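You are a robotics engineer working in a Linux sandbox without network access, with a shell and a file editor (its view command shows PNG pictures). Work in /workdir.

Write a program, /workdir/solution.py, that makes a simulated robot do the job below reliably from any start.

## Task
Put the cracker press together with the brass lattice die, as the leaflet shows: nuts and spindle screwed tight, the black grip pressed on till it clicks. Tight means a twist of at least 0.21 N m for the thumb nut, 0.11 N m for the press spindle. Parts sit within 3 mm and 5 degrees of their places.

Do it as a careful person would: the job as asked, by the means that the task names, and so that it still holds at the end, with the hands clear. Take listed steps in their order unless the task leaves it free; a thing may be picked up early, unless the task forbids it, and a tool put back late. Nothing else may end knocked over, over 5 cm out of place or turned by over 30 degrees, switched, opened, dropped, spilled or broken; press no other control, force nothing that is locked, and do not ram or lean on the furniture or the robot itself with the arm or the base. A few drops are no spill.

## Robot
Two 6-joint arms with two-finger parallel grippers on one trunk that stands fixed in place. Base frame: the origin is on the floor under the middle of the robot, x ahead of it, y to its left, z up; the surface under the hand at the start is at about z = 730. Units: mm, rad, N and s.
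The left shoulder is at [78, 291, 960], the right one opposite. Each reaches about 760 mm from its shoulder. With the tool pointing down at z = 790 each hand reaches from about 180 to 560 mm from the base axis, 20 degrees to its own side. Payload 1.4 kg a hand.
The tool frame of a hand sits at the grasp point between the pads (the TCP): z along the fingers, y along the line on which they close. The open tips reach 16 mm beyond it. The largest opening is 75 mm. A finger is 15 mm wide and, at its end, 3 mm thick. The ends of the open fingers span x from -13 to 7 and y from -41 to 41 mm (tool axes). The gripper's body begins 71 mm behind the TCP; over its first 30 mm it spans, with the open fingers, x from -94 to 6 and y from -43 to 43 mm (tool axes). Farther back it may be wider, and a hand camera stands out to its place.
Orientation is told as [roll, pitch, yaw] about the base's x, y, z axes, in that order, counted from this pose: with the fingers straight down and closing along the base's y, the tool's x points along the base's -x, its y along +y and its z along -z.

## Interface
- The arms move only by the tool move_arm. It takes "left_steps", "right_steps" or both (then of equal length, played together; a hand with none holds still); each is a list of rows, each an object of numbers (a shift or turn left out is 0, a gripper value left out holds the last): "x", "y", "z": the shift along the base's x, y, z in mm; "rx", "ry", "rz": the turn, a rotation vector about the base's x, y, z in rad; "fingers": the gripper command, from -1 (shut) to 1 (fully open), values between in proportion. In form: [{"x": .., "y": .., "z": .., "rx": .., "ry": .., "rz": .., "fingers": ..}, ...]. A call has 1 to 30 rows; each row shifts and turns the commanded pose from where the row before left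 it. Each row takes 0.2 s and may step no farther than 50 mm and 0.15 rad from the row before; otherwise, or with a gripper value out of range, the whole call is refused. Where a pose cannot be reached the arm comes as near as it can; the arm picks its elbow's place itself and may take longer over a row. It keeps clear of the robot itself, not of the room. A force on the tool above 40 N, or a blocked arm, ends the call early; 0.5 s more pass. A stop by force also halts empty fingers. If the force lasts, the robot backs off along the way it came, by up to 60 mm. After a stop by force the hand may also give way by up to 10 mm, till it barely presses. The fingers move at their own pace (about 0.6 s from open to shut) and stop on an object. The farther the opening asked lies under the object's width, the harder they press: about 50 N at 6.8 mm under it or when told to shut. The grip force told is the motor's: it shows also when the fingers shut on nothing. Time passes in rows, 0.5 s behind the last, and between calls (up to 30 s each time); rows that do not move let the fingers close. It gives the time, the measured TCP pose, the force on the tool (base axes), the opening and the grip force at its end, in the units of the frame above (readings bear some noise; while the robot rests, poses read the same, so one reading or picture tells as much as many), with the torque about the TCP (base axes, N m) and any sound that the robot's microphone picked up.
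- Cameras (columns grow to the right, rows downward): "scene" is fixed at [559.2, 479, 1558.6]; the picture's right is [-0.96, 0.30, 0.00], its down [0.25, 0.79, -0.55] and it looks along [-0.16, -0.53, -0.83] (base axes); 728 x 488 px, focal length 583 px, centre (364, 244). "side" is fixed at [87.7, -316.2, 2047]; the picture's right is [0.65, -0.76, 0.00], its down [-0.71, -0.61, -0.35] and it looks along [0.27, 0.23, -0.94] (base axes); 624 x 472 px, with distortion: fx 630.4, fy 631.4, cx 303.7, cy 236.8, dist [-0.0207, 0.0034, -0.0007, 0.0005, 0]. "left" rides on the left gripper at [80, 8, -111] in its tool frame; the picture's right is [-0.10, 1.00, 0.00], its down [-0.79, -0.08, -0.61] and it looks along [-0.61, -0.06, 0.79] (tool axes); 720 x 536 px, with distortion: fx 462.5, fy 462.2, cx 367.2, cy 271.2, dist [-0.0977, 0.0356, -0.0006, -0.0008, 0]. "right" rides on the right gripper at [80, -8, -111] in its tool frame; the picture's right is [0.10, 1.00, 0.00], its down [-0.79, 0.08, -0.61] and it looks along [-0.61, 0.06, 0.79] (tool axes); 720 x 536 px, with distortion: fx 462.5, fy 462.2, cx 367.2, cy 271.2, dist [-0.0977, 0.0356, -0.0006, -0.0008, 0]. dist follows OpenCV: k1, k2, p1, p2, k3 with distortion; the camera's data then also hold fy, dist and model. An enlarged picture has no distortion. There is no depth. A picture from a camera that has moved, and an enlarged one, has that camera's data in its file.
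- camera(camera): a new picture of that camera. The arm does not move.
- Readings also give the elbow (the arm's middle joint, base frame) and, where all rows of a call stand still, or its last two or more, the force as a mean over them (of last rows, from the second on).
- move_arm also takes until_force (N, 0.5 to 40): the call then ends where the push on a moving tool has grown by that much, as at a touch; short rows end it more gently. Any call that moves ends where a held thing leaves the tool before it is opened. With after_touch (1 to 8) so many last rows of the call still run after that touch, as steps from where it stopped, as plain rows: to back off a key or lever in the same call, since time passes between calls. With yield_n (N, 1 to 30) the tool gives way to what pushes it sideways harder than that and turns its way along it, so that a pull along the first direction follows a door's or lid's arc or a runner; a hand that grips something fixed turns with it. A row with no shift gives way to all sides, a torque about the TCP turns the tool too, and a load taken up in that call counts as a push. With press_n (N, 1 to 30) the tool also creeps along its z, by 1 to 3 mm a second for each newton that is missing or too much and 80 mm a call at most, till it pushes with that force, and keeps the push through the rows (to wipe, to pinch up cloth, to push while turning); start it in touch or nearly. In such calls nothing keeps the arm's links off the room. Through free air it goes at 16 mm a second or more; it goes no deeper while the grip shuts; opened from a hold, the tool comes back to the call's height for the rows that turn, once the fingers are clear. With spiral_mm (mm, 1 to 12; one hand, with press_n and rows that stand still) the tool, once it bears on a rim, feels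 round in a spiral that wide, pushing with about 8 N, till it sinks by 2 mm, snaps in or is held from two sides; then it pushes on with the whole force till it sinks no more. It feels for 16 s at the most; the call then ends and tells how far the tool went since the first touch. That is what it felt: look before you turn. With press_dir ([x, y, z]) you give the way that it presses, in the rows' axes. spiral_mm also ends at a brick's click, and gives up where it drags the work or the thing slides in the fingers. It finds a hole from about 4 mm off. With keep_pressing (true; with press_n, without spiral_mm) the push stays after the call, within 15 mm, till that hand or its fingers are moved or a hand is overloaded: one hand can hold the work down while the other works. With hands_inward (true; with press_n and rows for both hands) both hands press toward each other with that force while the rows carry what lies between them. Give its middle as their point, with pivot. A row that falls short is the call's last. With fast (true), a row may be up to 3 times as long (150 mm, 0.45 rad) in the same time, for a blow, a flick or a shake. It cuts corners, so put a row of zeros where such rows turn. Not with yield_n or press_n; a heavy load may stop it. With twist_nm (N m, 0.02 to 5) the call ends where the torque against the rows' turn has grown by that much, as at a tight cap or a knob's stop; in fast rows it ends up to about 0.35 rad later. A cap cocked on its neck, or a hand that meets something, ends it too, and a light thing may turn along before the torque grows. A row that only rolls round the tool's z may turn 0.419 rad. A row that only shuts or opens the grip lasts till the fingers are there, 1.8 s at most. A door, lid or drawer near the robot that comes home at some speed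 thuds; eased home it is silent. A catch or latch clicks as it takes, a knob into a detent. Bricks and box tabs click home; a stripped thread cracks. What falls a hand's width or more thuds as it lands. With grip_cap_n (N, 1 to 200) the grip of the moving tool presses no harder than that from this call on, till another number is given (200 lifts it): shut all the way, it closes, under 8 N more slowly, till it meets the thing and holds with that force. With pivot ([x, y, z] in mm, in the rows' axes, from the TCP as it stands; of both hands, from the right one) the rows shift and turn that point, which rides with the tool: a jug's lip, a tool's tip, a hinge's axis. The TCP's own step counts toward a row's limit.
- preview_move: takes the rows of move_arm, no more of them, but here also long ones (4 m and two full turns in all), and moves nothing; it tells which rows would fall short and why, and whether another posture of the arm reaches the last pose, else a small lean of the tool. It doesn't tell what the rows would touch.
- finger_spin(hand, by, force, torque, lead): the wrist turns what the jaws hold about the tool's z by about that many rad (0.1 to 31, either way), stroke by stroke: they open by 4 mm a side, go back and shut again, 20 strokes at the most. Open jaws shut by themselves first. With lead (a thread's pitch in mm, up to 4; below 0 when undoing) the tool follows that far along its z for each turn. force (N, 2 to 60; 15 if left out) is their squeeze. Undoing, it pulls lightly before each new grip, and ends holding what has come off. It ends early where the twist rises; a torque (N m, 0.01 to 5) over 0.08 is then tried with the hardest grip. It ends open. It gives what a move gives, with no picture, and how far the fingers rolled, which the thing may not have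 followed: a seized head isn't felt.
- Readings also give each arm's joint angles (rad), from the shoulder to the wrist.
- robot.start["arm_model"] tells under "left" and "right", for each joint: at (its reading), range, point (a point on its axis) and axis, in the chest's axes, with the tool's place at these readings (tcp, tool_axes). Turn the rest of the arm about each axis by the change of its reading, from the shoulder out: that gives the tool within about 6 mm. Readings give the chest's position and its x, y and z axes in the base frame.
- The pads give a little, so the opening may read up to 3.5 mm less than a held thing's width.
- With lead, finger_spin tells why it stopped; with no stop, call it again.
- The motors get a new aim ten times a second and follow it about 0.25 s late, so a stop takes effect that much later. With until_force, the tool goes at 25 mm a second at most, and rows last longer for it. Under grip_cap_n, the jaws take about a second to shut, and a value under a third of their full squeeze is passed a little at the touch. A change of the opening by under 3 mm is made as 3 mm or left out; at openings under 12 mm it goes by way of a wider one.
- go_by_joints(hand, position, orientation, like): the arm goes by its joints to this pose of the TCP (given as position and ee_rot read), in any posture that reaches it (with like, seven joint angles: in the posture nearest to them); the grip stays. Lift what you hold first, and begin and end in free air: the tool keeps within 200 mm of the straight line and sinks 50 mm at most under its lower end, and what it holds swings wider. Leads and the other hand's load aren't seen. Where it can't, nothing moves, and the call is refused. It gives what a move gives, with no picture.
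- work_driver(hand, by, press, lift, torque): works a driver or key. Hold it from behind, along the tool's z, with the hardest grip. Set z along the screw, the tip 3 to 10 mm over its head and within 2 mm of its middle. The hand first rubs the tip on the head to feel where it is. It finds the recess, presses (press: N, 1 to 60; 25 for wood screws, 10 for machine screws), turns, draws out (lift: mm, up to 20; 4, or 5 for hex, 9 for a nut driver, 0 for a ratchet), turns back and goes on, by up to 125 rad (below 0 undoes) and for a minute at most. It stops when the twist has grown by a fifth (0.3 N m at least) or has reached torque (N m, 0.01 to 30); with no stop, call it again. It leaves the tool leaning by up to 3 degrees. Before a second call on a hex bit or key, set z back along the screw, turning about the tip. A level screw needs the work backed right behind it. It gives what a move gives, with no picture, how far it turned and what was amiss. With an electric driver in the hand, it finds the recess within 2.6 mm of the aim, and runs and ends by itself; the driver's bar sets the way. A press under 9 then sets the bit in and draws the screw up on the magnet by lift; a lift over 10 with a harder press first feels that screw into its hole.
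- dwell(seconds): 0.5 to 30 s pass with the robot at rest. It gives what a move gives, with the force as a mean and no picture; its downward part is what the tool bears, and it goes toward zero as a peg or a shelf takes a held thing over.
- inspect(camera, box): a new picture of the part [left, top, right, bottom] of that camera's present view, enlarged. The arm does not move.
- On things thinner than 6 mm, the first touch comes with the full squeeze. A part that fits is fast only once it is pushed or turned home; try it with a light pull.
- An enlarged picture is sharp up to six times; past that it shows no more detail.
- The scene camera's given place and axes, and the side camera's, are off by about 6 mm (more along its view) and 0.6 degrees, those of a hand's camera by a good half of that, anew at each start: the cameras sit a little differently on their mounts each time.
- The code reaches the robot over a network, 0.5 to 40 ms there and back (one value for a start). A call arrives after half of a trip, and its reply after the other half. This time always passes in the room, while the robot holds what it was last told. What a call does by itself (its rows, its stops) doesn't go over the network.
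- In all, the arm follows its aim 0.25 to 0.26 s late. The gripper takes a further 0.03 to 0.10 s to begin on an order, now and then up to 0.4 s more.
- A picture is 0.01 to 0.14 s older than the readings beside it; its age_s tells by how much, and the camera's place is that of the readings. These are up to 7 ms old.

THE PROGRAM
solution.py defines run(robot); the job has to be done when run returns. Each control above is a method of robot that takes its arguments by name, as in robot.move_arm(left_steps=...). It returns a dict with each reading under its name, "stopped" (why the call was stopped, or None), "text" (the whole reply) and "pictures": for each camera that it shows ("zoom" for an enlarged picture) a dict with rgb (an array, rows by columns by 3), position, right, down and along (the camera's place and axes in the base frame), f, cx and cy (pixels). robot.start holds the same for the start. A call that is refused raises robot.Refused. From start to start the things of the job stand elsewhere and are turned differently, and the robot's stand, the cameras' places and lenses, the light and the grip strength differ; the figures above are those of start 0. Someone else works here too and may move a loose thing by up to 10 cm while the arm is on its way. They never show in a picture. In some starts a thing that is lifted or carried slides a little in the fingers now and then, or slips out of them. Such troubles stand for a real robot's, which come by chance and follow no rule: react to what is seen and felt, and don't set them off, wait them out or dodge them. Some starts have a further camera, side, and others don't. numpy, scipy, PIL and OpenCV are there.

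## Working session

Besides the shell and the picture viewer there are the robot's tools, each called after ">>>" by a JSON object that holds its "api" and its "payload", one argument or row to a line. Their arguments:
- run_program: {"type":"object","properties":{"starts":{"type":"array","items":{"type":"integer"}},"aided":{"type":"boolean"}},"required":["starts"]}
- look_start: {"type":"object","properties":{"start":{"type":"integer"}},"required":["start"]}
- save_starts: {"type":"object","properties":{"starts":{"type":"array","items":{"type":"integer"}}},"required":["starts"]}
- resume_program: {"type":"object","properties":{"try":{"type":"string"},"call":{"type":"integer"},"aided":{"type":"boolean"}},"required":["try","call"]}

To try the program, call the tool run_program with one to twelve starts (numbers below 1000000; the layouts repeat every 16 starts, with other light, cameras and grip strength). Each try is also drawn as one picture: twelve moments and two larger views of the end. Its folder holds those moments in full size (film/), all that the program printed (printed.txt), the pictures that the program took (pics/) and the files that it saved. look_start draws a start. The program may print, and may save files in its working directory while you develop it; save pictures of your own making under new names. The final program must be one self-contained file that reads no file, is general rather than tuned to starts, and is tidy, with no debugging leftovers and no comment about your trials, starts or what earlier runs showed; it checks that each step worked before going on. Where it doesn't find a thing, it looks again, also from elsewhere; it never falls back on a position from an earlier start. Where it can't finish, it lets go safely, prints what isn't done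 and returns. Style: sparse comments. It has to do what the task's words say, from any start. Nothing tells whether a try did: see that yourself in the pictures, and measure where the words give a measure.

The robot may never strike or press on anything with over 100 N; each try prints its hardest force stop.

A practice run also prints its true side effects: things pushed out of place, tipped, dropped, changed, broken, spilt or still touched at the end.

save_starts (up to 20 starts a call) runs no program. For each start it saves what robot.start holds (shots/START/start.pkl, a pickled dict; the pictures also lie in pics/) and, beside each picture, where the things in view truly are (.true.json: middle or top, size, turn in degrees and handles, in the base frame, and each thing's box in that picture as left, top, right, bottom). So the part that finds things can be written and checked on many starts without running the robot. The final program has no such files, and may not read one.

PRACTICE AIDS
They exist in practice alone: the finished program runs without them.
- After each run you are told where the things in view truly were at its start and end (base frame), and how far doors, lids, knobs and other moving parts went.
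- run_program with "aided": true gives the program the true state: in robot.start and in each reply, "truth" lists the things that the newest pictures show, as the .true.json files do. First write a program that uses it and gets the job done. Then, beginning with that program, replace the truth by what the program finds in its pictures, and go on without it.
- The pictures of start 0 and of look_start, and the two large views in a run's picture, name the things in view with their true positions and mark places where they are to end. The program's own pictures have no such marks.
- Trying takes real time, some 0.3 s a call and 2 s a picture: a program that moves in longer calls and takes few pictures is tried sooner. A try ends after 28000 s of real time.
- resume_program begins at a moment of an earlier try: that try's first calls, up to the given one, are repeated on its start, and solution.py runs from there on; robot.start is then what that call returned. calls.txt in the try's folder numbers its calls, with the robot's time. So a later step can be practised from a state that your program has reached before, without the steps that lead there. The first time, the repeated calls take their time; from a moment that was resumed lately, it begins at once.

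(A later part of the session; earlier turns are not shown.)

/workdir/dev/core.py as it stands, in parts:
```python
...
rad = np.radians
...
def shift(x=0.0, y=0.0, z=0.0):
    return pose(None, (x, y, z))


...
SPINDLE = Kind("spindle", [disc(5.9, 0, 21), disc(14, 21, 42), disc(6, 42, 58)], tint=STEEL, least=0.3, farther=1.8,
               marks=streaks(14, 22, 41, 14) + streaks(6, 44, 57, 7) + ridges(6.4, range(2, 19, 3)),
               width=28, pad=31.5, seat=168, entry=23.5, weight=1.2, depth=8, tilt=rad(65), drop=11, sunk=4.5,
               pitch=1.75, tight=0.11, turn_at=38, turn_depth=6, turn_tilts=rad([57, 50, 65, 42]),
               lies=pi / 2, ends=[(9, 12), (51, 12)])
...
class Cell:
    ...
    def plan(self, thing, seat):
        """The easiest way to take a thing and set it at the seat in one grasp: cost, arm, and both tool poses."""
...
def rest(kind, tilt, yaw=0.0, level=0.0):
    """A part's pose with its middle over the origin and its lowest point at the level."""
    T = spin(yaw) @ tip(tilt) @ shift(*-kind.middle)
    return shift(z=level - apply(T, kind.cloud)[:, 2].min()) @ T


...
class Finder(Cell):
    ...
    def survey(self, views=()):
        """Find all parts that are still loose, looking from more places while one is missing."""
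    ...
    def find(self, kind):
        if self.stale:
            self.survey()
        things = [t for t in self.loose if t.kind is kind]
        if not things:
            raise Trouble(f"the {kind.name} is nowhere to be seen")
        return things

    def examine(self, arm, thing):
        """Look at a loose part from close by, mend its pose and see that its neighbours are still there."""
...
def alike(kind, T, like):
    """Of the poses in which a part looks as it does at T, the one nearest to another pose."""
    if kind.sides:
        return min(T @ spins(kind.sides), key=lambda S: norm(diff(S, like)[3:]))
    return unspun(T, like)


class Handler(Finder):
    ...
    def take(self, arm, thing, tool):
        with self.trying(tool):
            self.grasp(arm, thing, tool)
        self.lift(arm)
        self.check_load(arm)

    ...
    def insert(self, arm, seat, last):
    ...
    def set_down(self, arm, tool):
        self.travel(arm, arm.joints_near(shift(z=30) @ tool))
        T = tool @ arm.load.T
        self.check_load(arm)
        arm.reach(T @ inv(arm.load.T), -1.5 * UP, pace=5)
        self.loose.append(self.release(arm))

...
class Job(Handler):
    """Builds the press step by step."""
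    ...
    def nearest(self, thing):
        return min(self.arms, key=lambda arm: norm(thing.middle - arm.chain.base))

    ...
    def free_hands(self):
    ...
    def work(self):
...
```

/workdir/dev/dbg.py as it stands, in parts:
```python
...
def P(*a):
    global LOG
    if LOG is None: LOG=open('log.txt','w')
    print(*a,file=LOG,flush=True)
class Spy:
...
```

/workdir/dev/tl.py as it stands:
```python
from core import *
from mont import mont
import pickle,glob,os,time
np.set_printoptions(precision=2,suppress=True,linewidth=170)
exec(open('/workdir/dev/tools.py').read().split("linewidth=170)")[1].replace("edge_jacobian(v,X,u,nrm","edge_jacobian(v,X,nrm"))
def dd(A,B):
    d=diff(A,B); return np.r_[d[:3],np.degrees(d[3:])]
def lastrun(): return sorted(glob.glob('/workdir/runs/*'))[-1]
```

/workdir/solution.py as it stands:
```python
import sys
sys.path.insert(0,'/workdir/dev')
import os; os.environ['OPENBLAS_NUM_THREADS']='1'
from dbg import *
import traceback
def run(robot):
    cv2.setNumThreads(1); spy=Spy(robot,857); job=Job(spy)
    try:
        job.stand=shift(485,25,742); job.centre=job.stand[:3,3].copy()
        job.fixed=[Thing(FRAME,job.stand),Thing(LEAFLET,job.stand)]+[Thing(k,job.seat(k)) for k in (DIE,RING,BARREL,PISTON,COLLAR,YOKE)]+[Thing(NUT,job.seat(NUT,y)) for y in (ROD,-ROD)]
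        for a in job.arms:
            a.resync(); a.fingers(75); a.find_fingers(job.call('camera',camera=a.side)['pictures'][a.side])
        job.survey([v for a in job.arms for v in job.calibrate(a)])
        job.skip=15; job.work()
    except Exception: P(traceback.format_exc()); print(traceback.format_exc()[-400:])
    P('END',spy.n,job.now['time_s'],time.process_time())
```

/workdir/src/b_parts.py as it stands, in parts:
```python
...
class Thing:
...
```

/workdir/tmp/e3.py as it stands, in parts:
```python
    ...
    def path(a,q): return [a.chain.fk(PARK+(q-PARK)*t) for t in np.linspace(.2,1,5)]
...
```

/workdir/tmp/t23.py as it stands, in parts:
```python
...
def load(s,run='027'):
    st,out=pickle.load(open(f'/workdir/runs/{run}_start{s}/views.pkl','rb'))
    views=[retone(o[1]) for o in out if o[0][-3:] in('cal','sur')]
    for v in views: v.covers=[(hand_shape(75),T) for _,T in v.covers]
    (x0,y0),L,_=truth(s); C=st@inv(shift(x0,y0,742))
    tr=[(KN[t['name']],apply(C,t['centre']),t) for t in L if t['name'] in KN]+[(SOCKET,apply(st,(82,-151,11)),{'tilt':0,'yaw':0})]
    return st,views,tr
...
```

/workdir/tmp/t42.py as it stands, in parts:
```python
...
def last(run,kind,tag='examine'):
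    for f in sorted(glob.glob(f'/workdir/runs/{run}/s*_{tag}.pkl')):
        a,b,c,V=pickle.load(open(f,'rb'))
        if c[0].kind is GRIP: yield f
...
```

View /workdir/tmp/a.png

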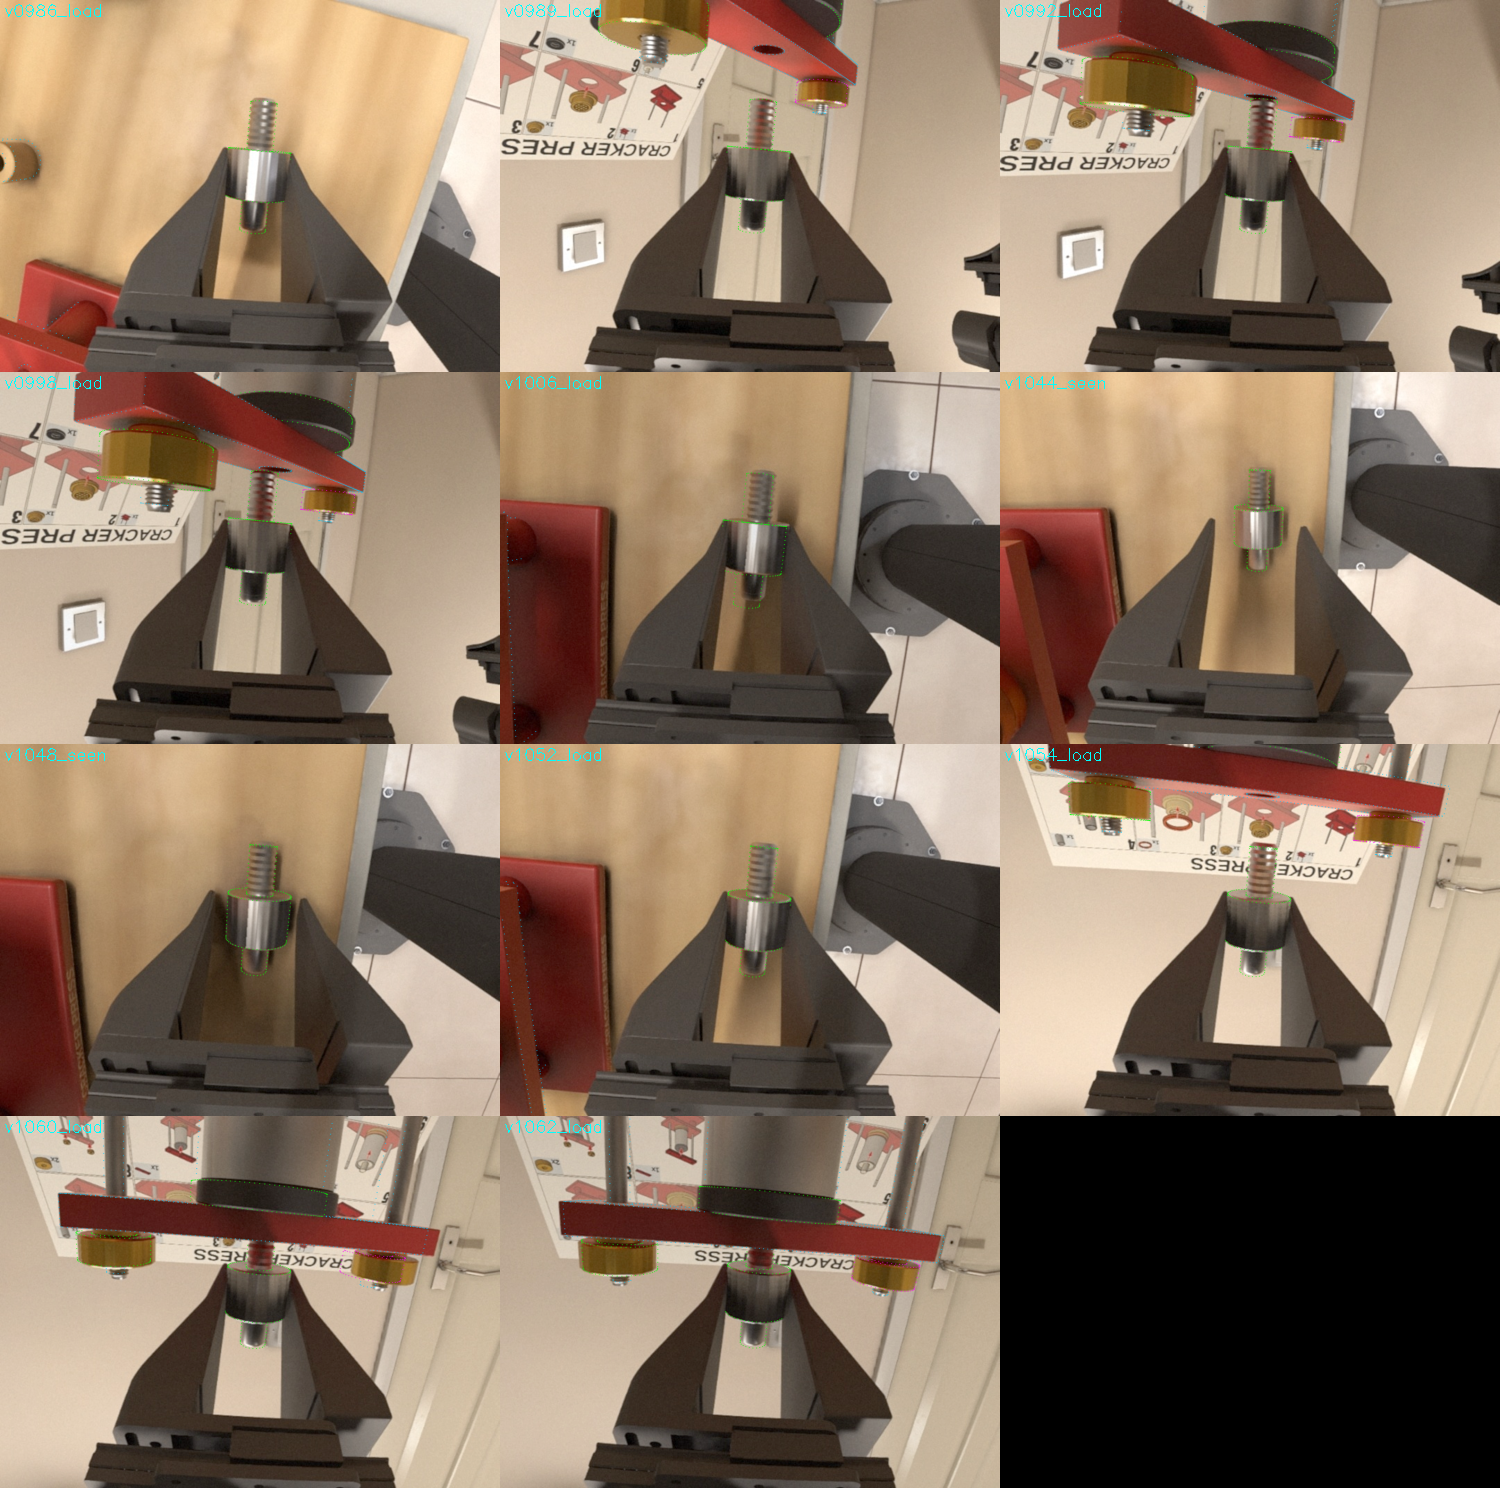

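```bash
cd /workdir; sed -i 's/Spy(robot,857)/Spy(robot,898)/' solution.py
```

```text
(no output)
```

>>> {"api": "resume_program", "payload": {
  "try": "059_start129",
  "call": 898
}}

```text
start 129: the program ran to its end; ended at 3064 s after 781 calls; force stops 0; side effects: press spindle on the floor; picture: runs/062_start129/film.png
truly, at the start (base frame, mm): lattice die middle [441.0, 287.0, 759.0], turned -16.0 degrees; sealing ring middle [312.0, 172.0, 746.0], turned -26.0 degrees; press barrel middle [565.0, 175.0, 782.0], turned -90.0 degrees; piston middle [465.0, 175.0, 767.0], turned -90.0 degrees; barrel collar middle [585.0, 260.0, 749.0], turned -157.0 degrees; press yoke middle [368.0, 43.0, 748.0], turned 82.0 degrees; thumb nut middle [336.0, -88.0, 749.0], turned -148.0 degrees; thumb nut middle [325.0, -292.0, 740.0], turned 25.0 degrees; press spindle middle [404.0, -225.0, 756.0], turned 158.0 degrees; hand grip middle [523.0, -277.0, 757.0], turned 40.0 degrees; star die middle [350.0, 265.0, 759.0], turned -90.0 degrees; press stand middle [485.0, 25.0, 847.0], turned -90.0 degrees; plywood work board middle [570.0, 25.0, 747.0], turned -90.0 degrees
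truly, at the end (base frame, mm): lattice die middle [485.0, 25.0, 823.0], turned -16.0 degrees; sealing ring middle [485.0, 25.0, 826.0], turned -4.0 degrees; press barrel middle [484.0, 25.0, 870.0], turned -135.0 degrees; barrel collar middle [485.0, 25.0, 911.0], turned 162.0 degrees; press yoke middle [486.0, 24.0, 925.0], turned 90.0 degrees; thumb nut middle [485.0, 85.0, 938.0], turned 55.0 degrees; thumb nut middle [485.0, -35.0, 937.0], turned -17.0 degrees; hand grip middle [523.0, -277.0, 757.0], turned 40.0 degrees; star die middle [350.0, 265.0, 759.0], turned -90.0 degrees; orange t-shirt middle [560.0, -428.0, 752.0], its own corners (two of the hem, then the upper outer ends) [[583.0, -479.0, 733.0], [554.0, -424.0, 732.0], [622.0, -396.0, 731.0], [445.0, -472.0, 731.0]], the middle of its top edge [525.0, -383.0, 732.0], 22% lying open; folded teal t-shirt middle [443.0, -727.0, 761.0], turned -89.0 degrees; folded teal t-shirt middle [454.0, -734.0, 740.0], turned -91.0 degrees
Setback: the spindle is nowhere to be seen.
Setback: the spindle is nowhere to be seen.
Setback: the spindle is nowhere to be seen.
Setback: the spindle is not where it was.
Setback: the spindle is nowhere to be seen.
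Setback: the spindle is nowhere to be seen.
Setback: the spindle is not where it was.
Setback: the spindle is nowhere to be seen.
Stopped, as the spindle is nowhere to be seen. Not done: start the spindle; screw the spindle tight; put the grip on; press the grip home
```

```bash
cd /workdir/runs/062_start129; cut -c1-200 log.txt | grep -v seated | head -50; grep -n -i -E "thud|floor|heard" calls.txt printed.txt | head; cat ../059_start129/calls.txt | sed -n 857,900p | tr '\n' ';'; ls ../059_start129/film
```

```text
fingers 0.54
fingers 0.63
calibrate left [0.63 0.74 0.71 0.69 0.67] [ 0.13 -0.74  0.04 -1.15  2.27 -0.41] [-5.13 -5.1   0.31]
calibrate right [0.66 0.66 0.74 0.7  0.68] [-0.26 -0.29 -0.07  3.25  0.23  2.49] [11.11 -2.35 -2.22]
survey [('ar die', 0.7, -136, 240, 17, 0), ('grip', 0.7, 40, -302, 15, 0), ('socket', 0.71, 81, -150, 11, 0)]
survey [('ar die', 0.73, -135, 240, 17, 0), ('grip', 0.81, 41, -302, 15, 0), ('socket', 0.73, 81, -149, 11, 0)]
survey [('ar die', 0.79, -135, 240, 17, 0), ('grip', 0.79, 40, -301, 15, 0), ('socket', 0.74, 81, -149, 11, 0)]
===== 15 start the spindle
CHECKPOINT 15 1012 t 1720.7
TROUBLE the spindle is nowhere to be seen 1024 1768.6
survey [('ar die', 0.79, -134, 239, 17, 0), ('grip', 0.79, 41, -302, 15, 0), ('socket', 0.74, 82, -149, 11, 0)]
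survey [('ar die', 0.79, -136, 239, 17, 0), ('grip', 0.79, 41, -301, 15, 0), ('socket', 0.74, 81, -149, 11, 0)]
survey [('ar die', 0.79, -135, 239, 17, 0), ('grip', 0.79, 41, -301, 15, 0), ('socket', 0.74, 82, -149, 11, 0)]
TROUBLE the spindle is nowhere to be seen 1128 1965.1
survey [('ar die', 0.79, -135, 240, 17, 0), ('grip', 0.79, 41, -302, 15, 0), ('socket', 0.74, 81, -149, 11, 0)]
survey [('ar die', 0.79, -136, 240, 17, 0), ('grip', 0.79, 40, -301, 15, 0), ('socket', 0.74, 81, -150, 11, 0)]
survey [('ar die', 0.79, -136, 240, 17, 0), ('grip', 0.79, 40, -301, 15, 0), ('socket', 0.74, 81, -149, 11, 0)]
TROUBLE the spindle is nowhere to be seen 1232 2172.1
survey [('ar die', 0.79, -135, 240, 17, 0), ('grip', 0.79, 40, -301, 15, 0), ('socket', 0.74, 82, -149, 11, 0), ('pindle', 0.31, -204, -202, 14, 90)]
examine spindle 0.18 [-206, -205, 2, 90] gone []
TROUBLE the spindle is not where it was 1274 2271.5
survey [('ar die', 0.79, -135, 239, 17, 0), ('grip', 0.79, 41, -302, 15, 0), ('socket', 0.74, 81, -149, 11, 0)]
survey [('ar die', 0.79, -135, 240, 17, 0), ('grip', 0.79, 40, -301, 15, 0), ('socket', 0.74, 81, -149, 11, 0)]
survey [('ar die', 0.79, -135, 240, 17, 0), ('grip', 0.79, 40, -301, 15, 0), ('socket', 0.74, 81, -149, 11, 0)]
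TROUBLE the spindle is nowhere to be seen 1366 2434.7
survey [('ar die', 0.79, -136, 238, 17, 0), ('grip', 0.79, 41, -301, 15, 0), ('socket', 0.74, 82, -149, 11, 0)]
survey [('ar die', 0.79, -136, 239, 17, 0), ('grip', 0.79, 40, -302, 15, 0), ('socket', 0.74, 81, -149, 11, 0)]
survey [('ar die', 0.79, -136, 239, 17, 0), ('grip', 0.79, 40, -302, 15, 0), ('socket', 0.74, 81, -150, 11, 0)]
TROUBLE the spindle is nowhere to be seen 1470 2646.2
survey [('ar die', 0.79, -135, 239, 17, 0), ('grip', 0.79, 41, -301, 15, 0), ('socket', 0.74, 82, -149, 11, 0)]
survey [('ar die', 0.79, -135, 240, 17, 0), ('grip', 0.79, 40, -301, 15, 0), ('socket', 0.74, 81, -150, 11, 0)]
survey [('ar die', 0.79, -136, 239, 17, 0), ('grip', 0.79, 40, -302, 15, 0), ('socket', 0.74, 81, -150, 11, 0), ('pindle', 0.3, -217, -258, 14, 90)]
SHORT ["row 6 (row 6: the arm would meet the robot's body; short by 5.0 mm and 0.087 rad)"]
SHORT ["row 2 (row 2: the arm would meet the robot's body; short by 4.0 mm and 0.07 rad)"]
SHORT ["row 2 (row 2: the arm would meet the robot's body; short by 5.0 mm and 0.07 rad)"]
SHORT ["row 1 (row 1: the arm would meet the robot's body; short by 5.0 mm and 0.035 rad)"]
examine spindle 0.18 [-211, -260, 2, 90] gone []
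TROUBLE the spindle is not where it was 1586 2883.7
survey [('ar die', 0.79, -135, 239, 17, 0), ('grip', 0.79, 41, -302, 15, 0), ('socket', 0.74, 82, -149, 11, 0)]
survey [('ar die', 0.79, -136, 239, 17, 0), ('grip', 0.79, 41, -301, 15, 0), ('socket', 0.74, 82, -149, 11, 0)]
survey [('ar die', 0.79, -136, 239, 17, 0), ('grip', 0.79, 40, -301, 15, 0), ('socket', 0.74, 81, -149, 11, 0)]
TROUBLE the spindle is nowhere to be seen 1678 3048.8
END 1679 3064.0 256.045359749
857 1445.1 s move_arm;858 1445.1 s camera;859 1446.1 s move_arm;860 1447.4 s move_arm;861 1448.1 s move_arm;862 1448.8 s move_arm;863 1449.5 s move_arm;864 1450.2 s move_arm;865 1450.2 s camera;866 1451.0 s move_arm;867 1451.9 s move_arm;868 1453.8 s move_arm;869 1453.8 s camera;870 1459.1 s move_arm;871 1460.0 s move_arm;872 1464.0 s move_arm;873 1467.2 s move_arm;874 1467.2 s camera;875 1470.4 s move_arm;876 1474.0 s move_arm;877 1474.0 s camera;878 1477.6 s move_arm;879 1481.3 s move_arm;880 1481.3 s camera;881 1485.6 s move_arm;882 1489.8 s move_arm;883 1489.8 s camera;884 1494.8 s move_arm;885 1498.7 s move_arm;886 1498.7 s camera;887 1503.1 s move_arm;888 1507.9 s move_arm;889 1507.9 s camera;890 1513.5 s move_arm;891 1516.5 s move_arm;892 1516.5 s camera;893 1518.5 s move_arm;894 1518.5 s camera;895 1520.6 s move_arm;896 1520.6 s camera;897 1522.9 s move_arm;898 1522.9 s camera;899 1526.4 s move_arm;900 1529.8 s move_arm;00_0s.png
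01_51s.png
02_118s.png
03_258s.png
04_403s.png
05_629s.png
06_866s.png
07_1067s.png
08_1318s.png
09_1806s.png
10_2223s.png
11_2725s.png
```

View /workdir/runs/062_start129/film.png

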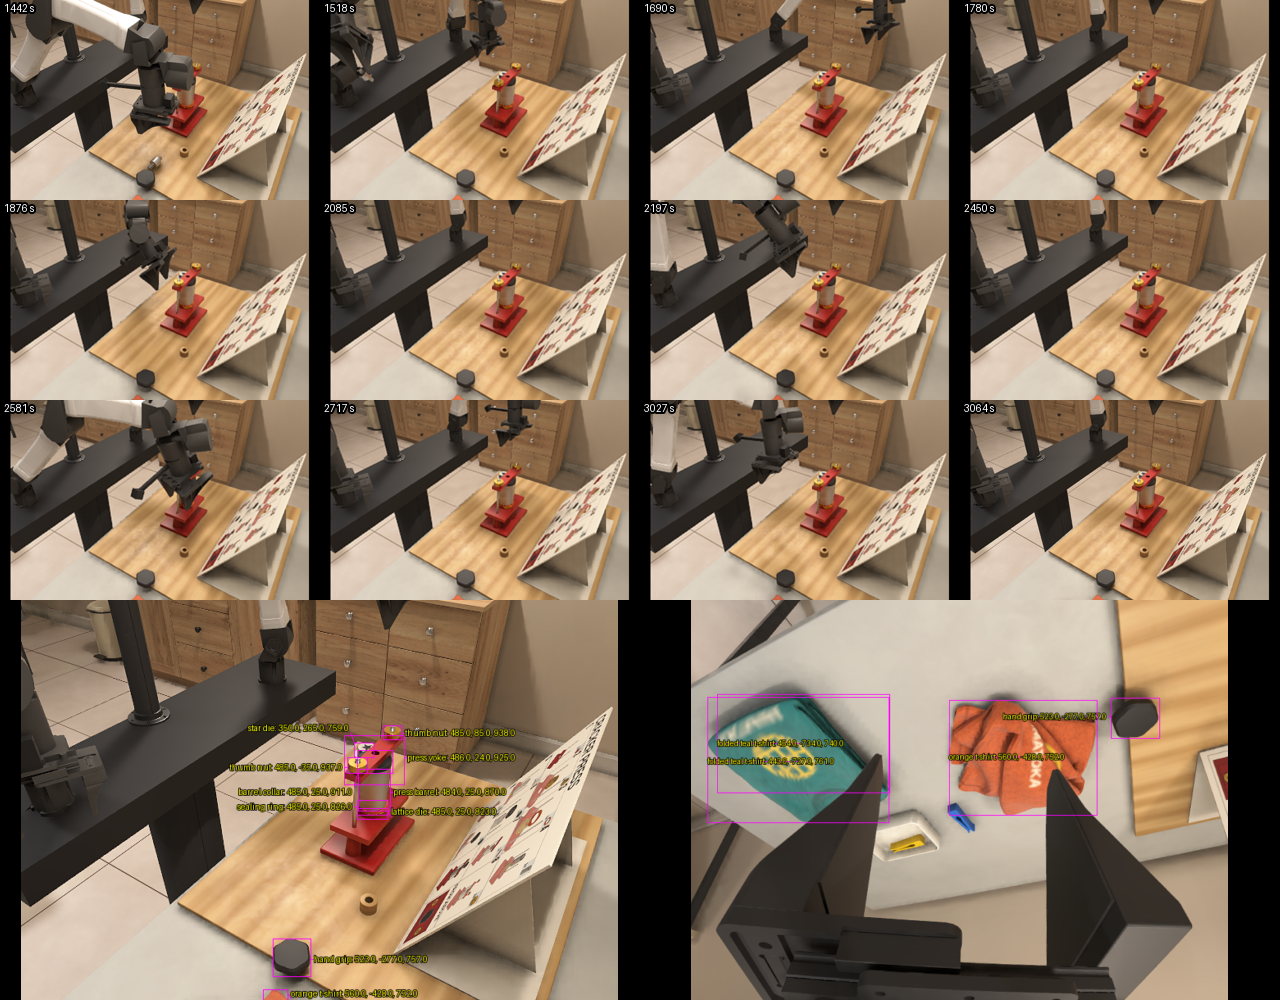

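```bash
cd /workdir; ls runs/057_start1/ck_* runs/052_start65/ck_* | tr '\n' ' '; grep -n "CHECKPOINT 15" runs/057_start1/log.txt runs/052_start65/log.txt; grep -A3 "CHECKPOINT 15" runs/052_start65/log.txt; cat runs/058_*/solution.py | head -40
```

```text
runs/057_start1/ck_00.pkl runs/057_start1/ck_01.pkl runs/057_start1/ck_02.pkl runs/057_start1/ck_03.pkl runs/057_start1/ck_04.pkl runs/057_start1/ck_05.pkl runs/057_start1/ck_06.pkl runs/057_start1/ck_07.pkl runs/057_start1/ck_08.pkl runs/057_start1/ck_09.pkl runs/057_start1/ck_10.pkl import sys
sys.path.insert(0,'/workdir/dev')
import os; os.environ['OPENBLAS_NUM_THREADS']='1'
from dbg import *
import traceback
core.print=lambda *a:P('PRINT',*a)
_steps=Job.steps
def steps(s):
    for n,x in enumerate(_steps(s)):
        if n<3: yield x
Job.steps=steps
def run(robot):
    cv2.setNumThreads(1); spy=Spy(robot); job=Job(spy); n=int(os.getcwd().split('start')[-1])
    bias=[{6:2.5,3:-3,38:2,54:-2.5,0:3.5,4:-3.5}[n]]; ins=Job.insert
    def insert(s,arm,*a):
        b=bias.pop() if bias and arm.load.kind is RING else 0
        RING.farther+=b
        try: ins(s,arm,*a)
        finally: RING.farther-=b
    Job.insert=insert
    try: job.work()
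    except Exception: P(traceback.format_exc()); print("error")
    P('END',spy.n,job.now['time_s'],time.process_time())
import sys
sys.path.insert(0,'/workdir/dev')
import os; os.environ['OPENBLAS_NUM_THREADS']='1'
from dbg import *
import traceback
core.print=lambda *a:P('PRINT',*a)
_steps=Job.steps
def steps(s):
    for n,x in enumerate(_steps(s)):
        if n<3: yield x
Job.steps=steps
def run(robot):
    cv2.setNumThreads(1); spy=Spy(robot); job=Job(spy); n=int(os.getcwd().split('start')[-1])
    bias=[{6:2.5,3:-3,38:2,54:-2.5,0:3.5,4:-3.5}[n]]; ins=Job.insert
    def insert(s,arm,*a):
        b=bias.pop() if bias and arm.load.kind is RING else 0
        RING.farther+=bls: cannot access 'runs/052_start65/ck_*': No such file or directory
```

```bash
cd /workdir; cat > solution.py <<'EOF'
import sys
sys.path.insert(0,'/workdir/dev')
import os; os.environ['OPENBLAS_NUM_THREADS']='1'
from dbg import *
import traceback
def run(robot):
    cv2.setNumThreads(1); spy=Spy(robot); job=Job(spy); n=int(os.getcwd().split('start')[-1])
    x,y,yaw={33:(137,-80,103),32:(142,-150,90),36:(142,-40,90),39:(141,150,270)}[n]
    def lay(s):
        th,=s.find(SPINDLE); s.examine(s.nearest(th),th); best=(np.inf,)
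        for k in SPINDLE.variants:
            for a in (yaw,yaw+180):
                T=shift(*s.centre+(x,y,0))@rest(SPINDLE,pi/2,rad(a)); s.loose.remove(th)
                c,*w=s.plan(Thing(k,th.T),T); s.loose.append(th); best=min(best,(c-3*k.lengthwise,k,T,*w),key=lambda b:b[0])
        P('LAY',best[0]); _,th.kind,T,arm,first,last=best; P('pad',th.kind.pad)
        s.take(arm,th,first); s.set_down(arm,alike(SPINDLE,T,last@arm.load.T)@inv(arm.load.T)); s.stale=True; s.loose.pop(); s.free_hands(); s.survey()
    Job.make_way=lay
    try: job.work()
    except Exception: P(traceback.format_exc()); print("error")
    P('END',spy.n,job.now['time_s'],time.process_time())
EOF
```

```text
(no output)
```

>>> {"api": "run_program", "payload": {
  "starts": [33,32,36,39]
}}

```text
start 33: the program ran to its end; ended at 3534 s after 1907 calls; force stops 0; side effects: none; picture: runs/063_start33/film.png
truly, at the start (base frame, mm): lattice die middle [441.0, 287.0, 759.0], turned -16.0 degrees; sealing ring middle [312.0, 172.0, 746.0], turned -26.0 degrees; press barrel middle [565.0, 175.0, 782.0], turned -90.0 degrees; piston middle [465.0, 175.0, 767.0], turned -90.0 degrees; barrel collar middle [585.0, 260.0, 749.0], turned -157.0 degrees; press yoke middle [368.0, 43.0, 748.0], turned 82.0 degrees; thumb nut middle [336.0, -88.0, 749.0], turned -148.0 degrees; thumb nut middle [325.0, -292.0, 740.0], turned 25.0 degrees; press spindle middle [404.0, -225.0, 756.0], turned 158.0 degrees; hand grip middle [523.0, -277.0, 757.0], turned 40.0 degrees; press stand middle [485.0, 25.0, 847.0], turned -90.0 degrees; star die middle [350.0, 265.0, 759.0], turned -90.0 degrees; plywood work board middle [570.0, 25.0, 747.0], turned -90.0 degrees
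truly, at the end (base frame, mm): lattice die middle [484.0, 25.0, 823.0], turned -17.0 degrees; sealing ring middle [484.0, 25.0, 826.0], turned -5.0 degrees; press barrel middle [483.0, 25.0, 870.0], turned -136.0 degrees; piston middle [483.0, 24.0, 865.0], turned -103.0 degrees; barrel collar middle [483.0, 26.0, 911.0], turned 161.0 degrees; press yoke middle [484.0, 24.0, 925.0], turned 89.0 degrees; thumb nut middle [482.0, -36.0, 938.0], turned 139.0 degrees; thumb nut middle [485.0, 84.0, 938.0], turned 171.0 degrees; press spindle middle [617.0, -55.0, 756.0], turned -166.0 degrees; hand grip middle [523.0, -277.0, 757.0], turned 40.0 degrees; star die middle [350.0, 265.0, 759.0], turned -90.0 degrees; orange t-shirt middle [560.0, -428.0, 752.0], its own corners (two of the hem, then the upper outer ends) [[583.0, -479.0, 733.0], [554.0, -424.0, 732.0], [622.0, -396.0, 731.0], [445.0, -472.0, 731.0]], the middle of its top edge [525.0, -383.0, 732.0], 22% lying open; folded teal t-shirt middle [443.0, -727.0, 761.0], turned -89.0 degrees; folded teal t-shirt middle [454.0, -734.0, 740.0], turned -91.0 degrees
Setback: stopped in row 5 (right hand): the held thing left the tool; the commanded pose is now the measured one.
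Setback: stopped in row 6 (right hand): the held thing left the tool; the commanded pose is now the measured one.
Setback: the thumb nut is nowhere to be seen.
Setback: the thumb nut is nowhere to be seen.
Setback: the thumb nut is nowhere to be seen.
The thumb nut is tight at 0.39 N m.
The thumb nut is tight at 0.32 N m.
Setback: the spindle is not where it was.
Setback: the spindle is nowhere to be seen.
Setback: the spindle is nowhere to be seen.
Setback: the spindle is nowhere to be seen.
Setback: the spindle is nowhere to be seen.
Setback: the spindle is nowhere to be seen.
Setback: the spindle is not where it was.
Setback: the socket is not where it was.
Stopped, as the socket is not where it was. Not done: start the spindle; screw the spindle tight; put the grip on; press the grip home

start 32: the program ran to its end; ended at 2082 s after 1280 calls; force stops 0; side effects: none; picture: runs/063_start32/film.png
truly, at the start (base frame, mm): lattice die middle [470.0, 151.0, 759.0], turned -80.0 degrees; sealing ring middle [377.0, 47.0, 746.0], turned -108.0 degrees; press barrel middle [562.0, 120.0, 782.0], turned 165.0 degrees; piston middle [482.0, 56.0, 767.0], turned -55.0 degrees; barrel collar middle [560.0, 209.0, 749.0], turned 80.0 degrees; press yoke middle [355.0, -85.0, 748.0], turned -90.0 degrees; thumb nut middle [582.0, -108.0, 749.0], turned 52.0 degrees; thumb nut middle [326.0, -324.0, 749.0], turned 76.0 degrees; press spindle middle [598.0, -206.0, 756.0], turned -47.0 degrees; hand grip middle [404.0, -342.0, 757.0], turned -16.0 degrees; press stand middle [485.0, -75.0, 847.0], turned -90.0 degrees; plywood work board middle [570.0, -75.0, 747.0], turned -90.0 degrees; star die middle [350.0, 165.0, 759.0], turned -90.0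 degrees
truly, at the end (base frame, mm): lattice die middle [484.0, -76.0, 823.0], turned -117.0 degrees; sealing ring middle [483.0, -76.0, 826.0], turned -162.0 degrees; press barrel middle [483.0, -76.0, 870.0], turned 134.0 degrees; piston middle [484.0, -75.0, 865.0], turned -62.0 degrees; barrel collar middle [484.0, -78.0, 911.0], turned 33.0 degrees; press yoke middle [484.0, -74.0, 925.0], turned -90.0 degrees; thumb nut middle [484.0, -135.0, 938.0], turned 64.0 degrees; thumb nut middle [485.0, -15.0, 938.0], turned 33.0 degrees; press spindle middle [484.0, -74.0, 938.0], turned 127.0 degrees; hand grip middle [484.0, -74.0, 968.0], turned 23.0 degrees; star die middle [350.0, 165.0, 759.0], turned -90.0 degrees; orange t-shirt middle [560.0, -528.0, 752.0], its own corners (two of the hem, then the upper outer ends) [[583.0, -579.0, 733.0], [554.0, -524.0, 732.0], [622.0, -496.0, 731.0], [445.0, -572.0, 731.0]], the middle of its top edge [525.0, -483.0, 732.0], 22% lying open
Setback: the fingers missed the collar.
The thumb nut is tight at 0.29 N m.
The thumb nut is tight at 0.32 N m.
The spindle is tight at 0.28 N m.

start 36: the program ran to its end; ended at 2048 s after 1206 calls; force stops 0; side effects: none; picture: runs/063_start36/film.png
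truly, at the start (base frame, mm): lattice die middle [593.0, -35.0, 759.0], turned -179.0 degrees; sealing ring middle [343.0, 81.0, 746.0], turned -170.0 degrees; press barrel middle [546.0, 54.0, 782.0], turned 1.0 degrees; piston middle [458.0, 210.0, 767.0], turned 120.0 degrees; barrel collar middle [552.0, 215.0, 749.0], turned 25.0 degrees; press yoke middle [339.0, -38.0, 748.0], turned 55.0 degrees; thumb nut middle [411.0, -264.0, 749.0], turned -77.0 degrees; thumb nut middle [422.0, -212.0, 749.0], turned -90.0 degrees; press spindle middle [571.0, -148.0, 756.0], turned -118.0 degrees; hand grip middle [541.0, -340.0, 757.0], turned 97.0 degrees; press stand middle [485.0, -75.0, 847.0], turned -90.0 degrees; star die middle [350.0, 165.0, 759.0], turned -90.0 degrees; plywood work board middle [570.0, -75.0, 747.0], turned -90.0 degrees
truly, at the end (base frame, mm): lattice die middle [484.0, -75.0, 823.0], turned 114.0 degrees; sealing ring middle [484.0, -75.0, 826.0], turned 129.0 degrees; press barrel middle [484.0, -74.0, 870.0], turned 25.0 degrees; piston middle [483.0, -74.0, 865.0], turned 90.0 degrees; barrel collar middle [484.0, -74.0, 911.0], turned -13.0 degrees; press yoke middle [485.0, -75.0, 925.0], turned 90.0 degrees; thumb nut middle [485.0, -15.0, 938.0], turned -75.0 degrees; thumb nut middle [484.0, -135.0, 938.0], turned -138.0 degrees; press spindle middle [485.0, -75.0, 938.0], turned -168.0 degrees; hand grip middle [485.0, -75.0, 968.0], turned 129.0 degrees; star die middle [350.0, 165.0, 759.0], turned -90.0 degrees; orange t-shirt middle [560.0, -528.0, 752.0], its own corners (two of the hem, then the upper outer ends) [[583.0, -579.0, 733.0], [554.0, -524.0, 732.0], [622.0, -496.0, 731.0], [445.0, -572.0, 731.0]],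 the middle of its top edge [525.0, -483.0, 732.0], 22% lying open
Setback: the sealing ring is not where it was.
The thumb nut is tight at 0.34 N m.
The thumb nut is tight at 0.27 N m.
The spindle is tight at 0.31 N m.

start 39: the program ran to its end; ended at 656 s after 440 calls; force stops 0; side effects: none; picture: runs/063_start39/film.png
truly, at the start (base frame, mm): lattice die middle [495.0, 165.0, 759.0], turned -90.0 degrees; sealing ring middle [366.0, -212.0, 746.0], turned -155.0 degrees; press barrel middle [615.0, 75.0, 782.0], turned -90.0 degrees; piston middle [515.0, 75.0, 767.0], turned -90.0 degrees; barrel collar middle [601.0, 200.0, 749.0], turned 28.0 degrees; press yoke middle [362.0, -68.0, 748.0], turned 79.0 degrees; thumb nut middle [451.0, -342.0, 749.0], turned -108.0 degrees; thumb nut middle [383.0, -390.0, 743.0], turned -172.0 degrees; press spindle middle [523.0, -264.0, 756.0], turned -131.0 degrees; hand grip middle [519.0, -342.0, 757.0], turned -63.0 degrees; press stand middle [535.0, -75.0, 847.0], turned -90.0 degrees; star die middle [400.0, 165.0, 759.0], turned -90.0 degrees
truly, at the end (base frame, mm): lattice die middle [535.0, -75.0, 823.0], turned -128.0 degrees; sealing ring middle [535.0, -76.0, 826.0], turned -178.0 degrees; press barrel middle [536.0, -75.0, 870.0], turned -98.0 degrees; piston middle [536.0, -74.0, 865.0], turned -108.0 degrees; barrel collar middle [535.0, -74.0, 911.0], turned 20.0 degrees; press yoke middle [362.0, -68.0, 748.0], turned 79.0 degrees; thumb nut middle [451.0, -342.0, 749.0], turned -108.0 degrees; thumb nut middle [384.0, -391.0, 742.0], turned -172.0 degrees; press spindle middle [521.0, -262.0, 756.0], turned 142.0 degrees; hand grip middle [519.0,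 -342.0, 757.0], turned -63.0 degrees; star die middle [400.0, 165.0, 759.0], turned -90.0 degrees; orange t-shirt middle [610.0, -528.0, 752.0], its own corners (two of the hem, then the upper outer ends) [[633.0, -579.0, 733.0], [604.0, -524.0, 732.0], [672.0, -496.0, 731.0], [495.0, -572.0, 731.0]], the middle of its top edge [575.0, -483.0, 732.0], 22% lying open
Setback: not enough values to unpack (expected 6, got 1).
Setback: not enough values to unpack (expected 6, got 1).
Setback: not enough values to unpack (expected 6, got 1).
Setback: not enough values to unpack (expected 6, got 1).
Setback: not enough values to unpack (expected 6, got 1).
Setback: not enough values to unpack (expected 6, got 1).
Setback: not enough values to unpack (expected 6, got 1).
Setback: not enough values to unpack (expected 6, got 1).
Stopped, as not enough values to unpack (expected 6, got 1). Not done: lay the spindle ready; put the yoke on; start a thumb nut; run a thumb nut down; snug a thumb nut; tighten a thumb nut; start the spindle; screw the spindle tight; put the grip on; press the grip home
```

```bash
cd /workdir/runs; grep -E "LAY|pad |survey|examine|TROUBLE|=====|shunt|plan " 063_start33/log.txt | cut -c1-260 | sed -n '/===== 6/,$p'; for s in 32 36; do echo; grep -E "LAY|pad |survey|examine|TROUBLE|=====|shunt|plan |spindle" 063_start$s/log.txt | cut -c1-260 | sed -n '/===== 6/,/===== 7/p;/===== 15/,/===== 16/p'; done; grep -B2 -A8 "===== 5" 063_start32/log.txt | cut -c1-200
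```

```text
===== 6 lay the spindle ready
examine spindle 0.4 [-80, -247, 14, 90] gone []
LAY -0.8066804155052463
pad 29.0
TROUBLE stopped in row 5 (right hand): the held thing left the tool; the commanded pose is now the measured one 256 363.6
survey [('ar die', 0.75, -133, 241, 17, 0), ('grip', 0.79, 37, -303, 15, 0), ('yoke', 0.84, -117, 19, 6, 0), ('socket', 0.71, 79, -150, 11, 0), ('mb nut', 0.61, -150, -112, 7, 0), ('mb nut', 0.6, -162, -317, -3, 30), ('pindle', 0.45, -81, -249, 14, 90)]
examine spindle 0.4 [-80, -250, 14, 90] gone []
LAY -0.824178330533182
pad 29.0
TROUBLE stopped in row 6 (right hand): the held thing left the tool; the commanded pose is now the measured one 297 429.0
survey [('ar die', 0.75, -133, 241, 17, 0), ('grip', 0.79, 36, -302, 15, 0), ('yoke', 0.84, -117, 19, 6, 0), ('socket', 0.71, 79, -150, 11, 0), ('mb nut', 0.61, -150, -112, 7, 0), ('mb nut', 0.6, -161, -319, -5, 30), ('pindle', 0.44, -81, -249, 14, 90)]
examine spindle 0.41 [-81, -249, 14, 90] gone []
LAY -0.8120581230132444
pad 29.0
survey [('ar die', 0.75, -134, 240, 17, 0), ('grip', 0.79, 37, -302, 15, 0), ('yoke', 0.84, -117, 18, 6, 0), ('socket', 0.71, 79, -151, 11, 0), ('mb nut', 0.61, -149, -112, 7, 0), ('mb nut', 0.6, -159, -321, -6, 30)]
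survey [('ar die', 0.75, -134, 241, 17, 0), ('grip', 0.79, 37, -302, 15, 0), ('yoke', 0.84, -117, 19, 6, 0), ('socket', 0.71, 79, -151, 11, 0), ('mb nut', 0.61, -149, -112, 7, 0), ('mb nut', 0.6, -161, -318, 0, 24)]
survey [('ar die', 0.75, -134, 240, 17, 0), ('grip', 0.79, 37, -302, 15, 0), ('yoke', 0.84, -118, 19, 6, 0), ('socket', 0.71, 79, -150, 11, 0), ('mb nut', 0.6, -162, -317, -2, 27)]
===== 7 put the yoke on
examine yoke 0.91 [-117, 19, 6, 0] gone []
plan yoke right 7.1 [40. 40.]
===== 8 start a thumb nut
examine thumb nut 0.76 [-162, -317, -3, 26] gone []
plan thumb nut right 3.5 [ 8.87 35.  ]
===== 9 run a thumb nut down
===== 10 start a thumb nut
TROUBLE the thumb nut is nowhere to be seen 690 1158.8
survey [('ar die', 0.75, -134, 241, 17, 0), ('grip', 0.79, 37, -303, 15, 0), ('socket', 0.71, 79, -150, 11, 0), ('mb nut', 0.83, -150, -113, 7, 0)]
survey [('ar die', 0.75, -134, 241, 17, 0), ('grip', 0.79, 37, -303, 15, 0), ('socket', 0.71, 79, -151, 11, 0), ('mb nut', 0.6, -150, -113, 7, 0)]
survey [('ar die', 0.75, -134, 241, 17, 0), ('grip', 0.79, 37, -302, 15, 0), ('socket', 0.71, 79, -151, 11, 0)]
TROUBLE the thumb nut is nowhere to be seen 794 1354.4
survey [('ar die', 0.75, -134, 241, 17, 0), ('grip', 0.79, 36, -302, 15, 0), ('socket', 0.71, 79, -151, 11, 0), ('mb nut', 0.81, -150, -113, 7, 0)]
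survey [('ar die', 0.75, -134, 241, 17, 0), ('grip', 0.79, 37, -302, 15, 0), ('socket', 0.71, 79, -150, 11, 0), ('mb nut', 0.6, -150, -113, 7, 0)]
survey [('ar die', 0.75, -134, 241, 17, 0), ('grip', 0.79, 37, -303, 15, 0), ('socket', 0.71, 79, -151, 11, 0)]
TROUBLE the thumb nut is nowhere to be seen 898 1561.3
survey [('ar die', 0.75, -134, 241, 17, 0), ('grip', 0.79, 37, -303, 15, 0), ('socket', 0.71, 79, -151, 11, 0), ('mb nut', 0.83, -150, -113, 7, 0), ('pindle', 0.31, 127, -83, 14, 90)]
examine thumb nut 0.57 [-150, -112, 7, 0] gone []
plan thumb nut left 0.7 [35. 35.]
===== 11 run a thumb nut down
===== 12 snug a thumb nut
===== 13 tighten a thumb nut
===== 14 tighten a thumb nut
===== 15 start the spindle
examine spindle 0.17 [127, -86, 14, 90] gone []
TROUBLE the spindle is not where it was 1291 2314.6
survey [('ar die', 0.75, -136, 239, 17, 0), ('grip', 0.79, 42, -302, 15, 0), ('socket', 0.71, 84, -148, 11, 0)]
survey [('ar die', 0.75, -136, 239, 17, 0), ('grip', 0.79, 41, -302, 15, 0), ('socket', 0.71, 83, -149, 11, 0)]
survey [('ar die', 0.75, -135, 240, 17, 0), ('grip', 0.79, 41, -301, 15, 0), ('socket', 0.71, 84, -148, 11, 0)]
TROUBLE the spindle is nowhere to be seen 1384 2478.9
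survey [('ar die', 0.75, -136, 239, 17, 0), ('grip', 0.79, 41, -302, 15, 0), ('socket', 0.71, 84, -148, 11, 0)]
survey [('ar die', 0.75, -135, 239, 17, 0), ('grip', 0.79, 41, -302, 15, 0), ('socket', 0.71, 84, -148, 11, 0)]
survey [('ar die', 0.75, -134, 240, 17, 0), ('grip', 0.79, 41, -302, 15, 0), ('socket', 0.71, 84, -148, 11, 0)]
TROUBLE the spindle is nowhere to be seen 1488 2685.8
survey [('ar die', 0.75, -135, 239, 17, 0), ('grip', 0.79, 42, -302, 15, 0), ('socket', 0.71, 84, -148, 11, 0)]
survey [('ar die', 0.75, -136, 239, 17, 0), ('grip', 0.79, 42, -302, 15, 0), ('socket', 0.71, 83, -149, 11, 0)]
survey [('ar die', 0.75, -135, 240, 17, 0), ('grip', 0.79, 40, -302, 15, 0), ('socket', 0.71, 84, -148, 11, 0)]
TROUBLE the spindle is nowhere to be seen 1592 2896.8
survey [('ar die', 0.75, -136, 239, 17, 0), ('grip', 0.79, 43, -302, 15, 0), ('socket', 0.71, 84, -148, 11, 0)]
survey [('ar die', 0.75, -135, 239, 17, 0), ('grip', 0.79, 42, -301, 15, 0), ('socket', 0.71, 84, -148, 11, 0)]
survey [('ar die', 0.75, -135, 240, 17, 0), ('grip', 0.79, 42, -301, 15, 0), ('socket', 0.71, 84, -148, 11, 0)]
TROUBLE the spindle is nowhere to be seen 1696 3108.6
survey [('ar die', 0.75, -135, 240, 17, 0), ('grip', 0.79, 42, -302, 15, 0), ('socket', 0.71, 84, -148, 11, 0)]
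survey [('ar die', 0.75, -136, 240, 17, 0), ('grip', 0.79, 42, -301, 15, 0), ('socket', 0.71, 83, -149, 11, 0)]
survey [('ar die', 0.75, -135, 240, 17, 0), ('grip', 0.79, 42, -301, 15, 0), ('socket', 0.71, 83, -148, 11, 0)]
TROUBLE the spindle is nowhere to be seen 1800 3321.0
survey [('ar die', 0.75, -135, 240, 17, 0), ('grip', 0.79, 42, -302, 15, 0), ('socket', 0.71, 84, -148, 11, 0)]
survey [('ar die', 0.75, -135, 240, 17, 0), ('grip', 0.79, 42, -301, 15, 0), ('socket', 0.71, 84, -148, 11, 0), ('pindle', 0.34, 131, -80, 14, 90)]
examine spindle 0.24 [127, -84, 14, 90] gone []
TROUBLE the spindle is not where it was 1876 3478.5
survey [('ar die', 0.75, -135, 239, 17, 0), ('grip', 0.79, 42, -302, 15, 0), ('socket', 0.71, 84, -148, 11, 0), ('pindle', 0.32, 130, -80, 14, 90)]
examine spindle 0.16 [129, -86, 14, 90] gone ['socket']
TROUBLE the socket is not where it was 1906 3529.2

===== 6 lay the spindle ready
examine spindle 0.48 [109, -133, 14, 90] gone []
LAY -1.6489470039727994
pad 29.0
  seen spindle 0.52 [ 0.19 -1.55 -0.29 -0.01  0.05  0.26]
  seen spindle 0.49 [-1.69  1.91 -0.18  0.03  0.03  0.26]
  gap spindle 57.7 50.0
  load spindle 0.7 0.7 0 [-1.45  2.06  0.1  -0.13  0.    0.52] 57.7
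  load spindle 0.76 0.76 0 [ 0.77 -0.12 -0.28  0.01 -0.   -0.13] 57.7
survey [('ar die', 0.73, -132, 240, 17, 0), ('grip', 0.83, -83, -266, 15, 0), ('yoke', 0.94, -131, -9, 6, 0), ('socket', 0.8, 79, -151, 11, 0), ('mb nut', 0.78, 97, -34, 7, 0), ('mb nut', 0.68, -160, -248, 7, 0), ('pindle', 0.53, 127, -150, 14, 90)]
===== 7 put the yoke on
===== 15 start the spindle
examine spindle 0.28 [121, -153, 14, 90] gone []
plan spindle right 8.7 [ 7.5 90. ]
  seen spindle 0.52 [ 7.66  3.45  0.41  0.07 -0.22  3.42]
  seen spindle 0.6 [ 0.04 -0.5  -0.2  -0.04  0.   -0.05]
  gap spindle 27.0 50.0
  load spindle 0.63 0.63 0 [ 0.44  1.14  0.93 -0.    0.75 -0.51] 27.0
  load spindle 0.57 0.57 0.73 [ 1.02 -0.64 -0.27  0.    0.31 -0.03] 27.0
  load spindle 0.64 0.64 0.6 [-0.24  0.14  0.07  0.    0.19  0.11] 27.0
  load spindle 0.62 0.62 0.66 [-0.29 -0.02  0.03  0.01  0.41  0.23] 27.0
  seated spindle 0.68 [-1.2   0.43 -1.75  0.3   0.06 -0.  ]
===== 16 screw the spindle tight

===== 6 lay the spindle ready
examine spindle 0.4 [83, -71, 14, 90] gone []
LAY 12.997194179427341
pad 9
  seen spindle 0.57 [ 2.06  1.05 -0.17 -0.01 -0.02  2.35]
  seen spindle 0.78 [-0.2   1.07 -0.31 -0.29  0.15 -1.43]
  gap spindle 10.8 52.2
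  load spindle 0.63 0.63 0 [-1.75 -0.29 -0.91 -0.    0.3  -0.01] 10.8
  load spindle 0.6 0.6 0 [ 0.1  -0.18  0.5  -0.04  0.14 -0.09] 10.8
survey [('ar die', 0.74, -136, 240, 17, 0), ('grip', 0.84, 58, -264, 15, 0), ('yoke', 0.9, -147, 37, 6, 0), ('socket', 0.76, 80, -150, 11, 0), ('mb nut', 0.84, -62, -137, 7, 0), ('mb nut', 0.82, -73, -189, 7, 0), ('pindle', 0.43, 135, -40, 14, 90)]
===== 7 put the yoke on
===== 15 start the spindle
examine spindle 0.49 [135, -40, 14, 90] gone []
plan spindle None inf None
shunt 6.485557049266468 9 [-25, -175, 14, 90]
  seen spindle 0.61 [-0.45  0.59 -0.28 -0.02  0.04  1.7 ]
  seen spindle 0.78 [ 0.57 -1.1  -0.58 -0.17 -0.   -0.23]
  gap spindle 10.5 52.2
  load spindle 0.69 0.69 0 [-0.72  0.22 -0.12  0.    0.4   0.01] 10.5
  load spindle 0.74 0.74 0 [-0.72  0.41 -0.01  0.01  0.28  0.03] 10.5
examine spindle 0.54 [-28, -179, 14, 90] gone []
plan spindle right 1.1 [ 5.85 85.  ]
  seen spindle 0.4 [-0.9  -0.42 -0.12 -0.01  0.03  1.72]
  seen spindle 0.58 [ 0.61  0.89 -0.32  0.    0.14  0.57]
  gap spindle 26.9 51.8
  load spindle 0.59 0.59 0 [-0.61  0.39  0.39  0.04  0.2  -0.45] 26.9
  load spindle 0.59 0.59 0.59 [ 1.08 -0.11  0.75  0.01  0.16 -0.08] 26.9
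  load spindle 0.65 0.65 0.72 [ 0.33  0.05  0.15 -0.   -0.06 -0.  ] 26.9
  load spindle 0.61 0.61 0.7 [-0.4   0.29  0.5  -0.01  0.83  0.23] 26.9
  seated spindle 0.69 [-0.61  0.57 -1.22  0.73 -1.01  0.  ]
===== 16 screw the spindle tight
    err [-1.78 -0.5  22.7  -0.06 -0.03  0.37] [0.7 0.6 0.3]
  seated piston 0.67 [-0.21 -0.24 -1.    0.67 -0.3  -0.  ]
===== 5 set in the collar
CHECKPOINT 05 166 t 228.1
examine collar 0.82 [73, 282, 8, 0] gone []
plan collar left 2.3 [35. 35.]
  seen collar 0.44 [-2.5   0.9  -2.32  0.06  0.39  0.01]
  at [-0.55 -0.65 -0.41 -0.04  0.06  0.04]
  seen collar 0.54 [ 0.54 -1.25 -0.34  0.19  0.05 -0.01]
  at [-0.02 -0.21  0.32 -0.25 -0.11  0.05]
  gap collar 0.0 38.6
```

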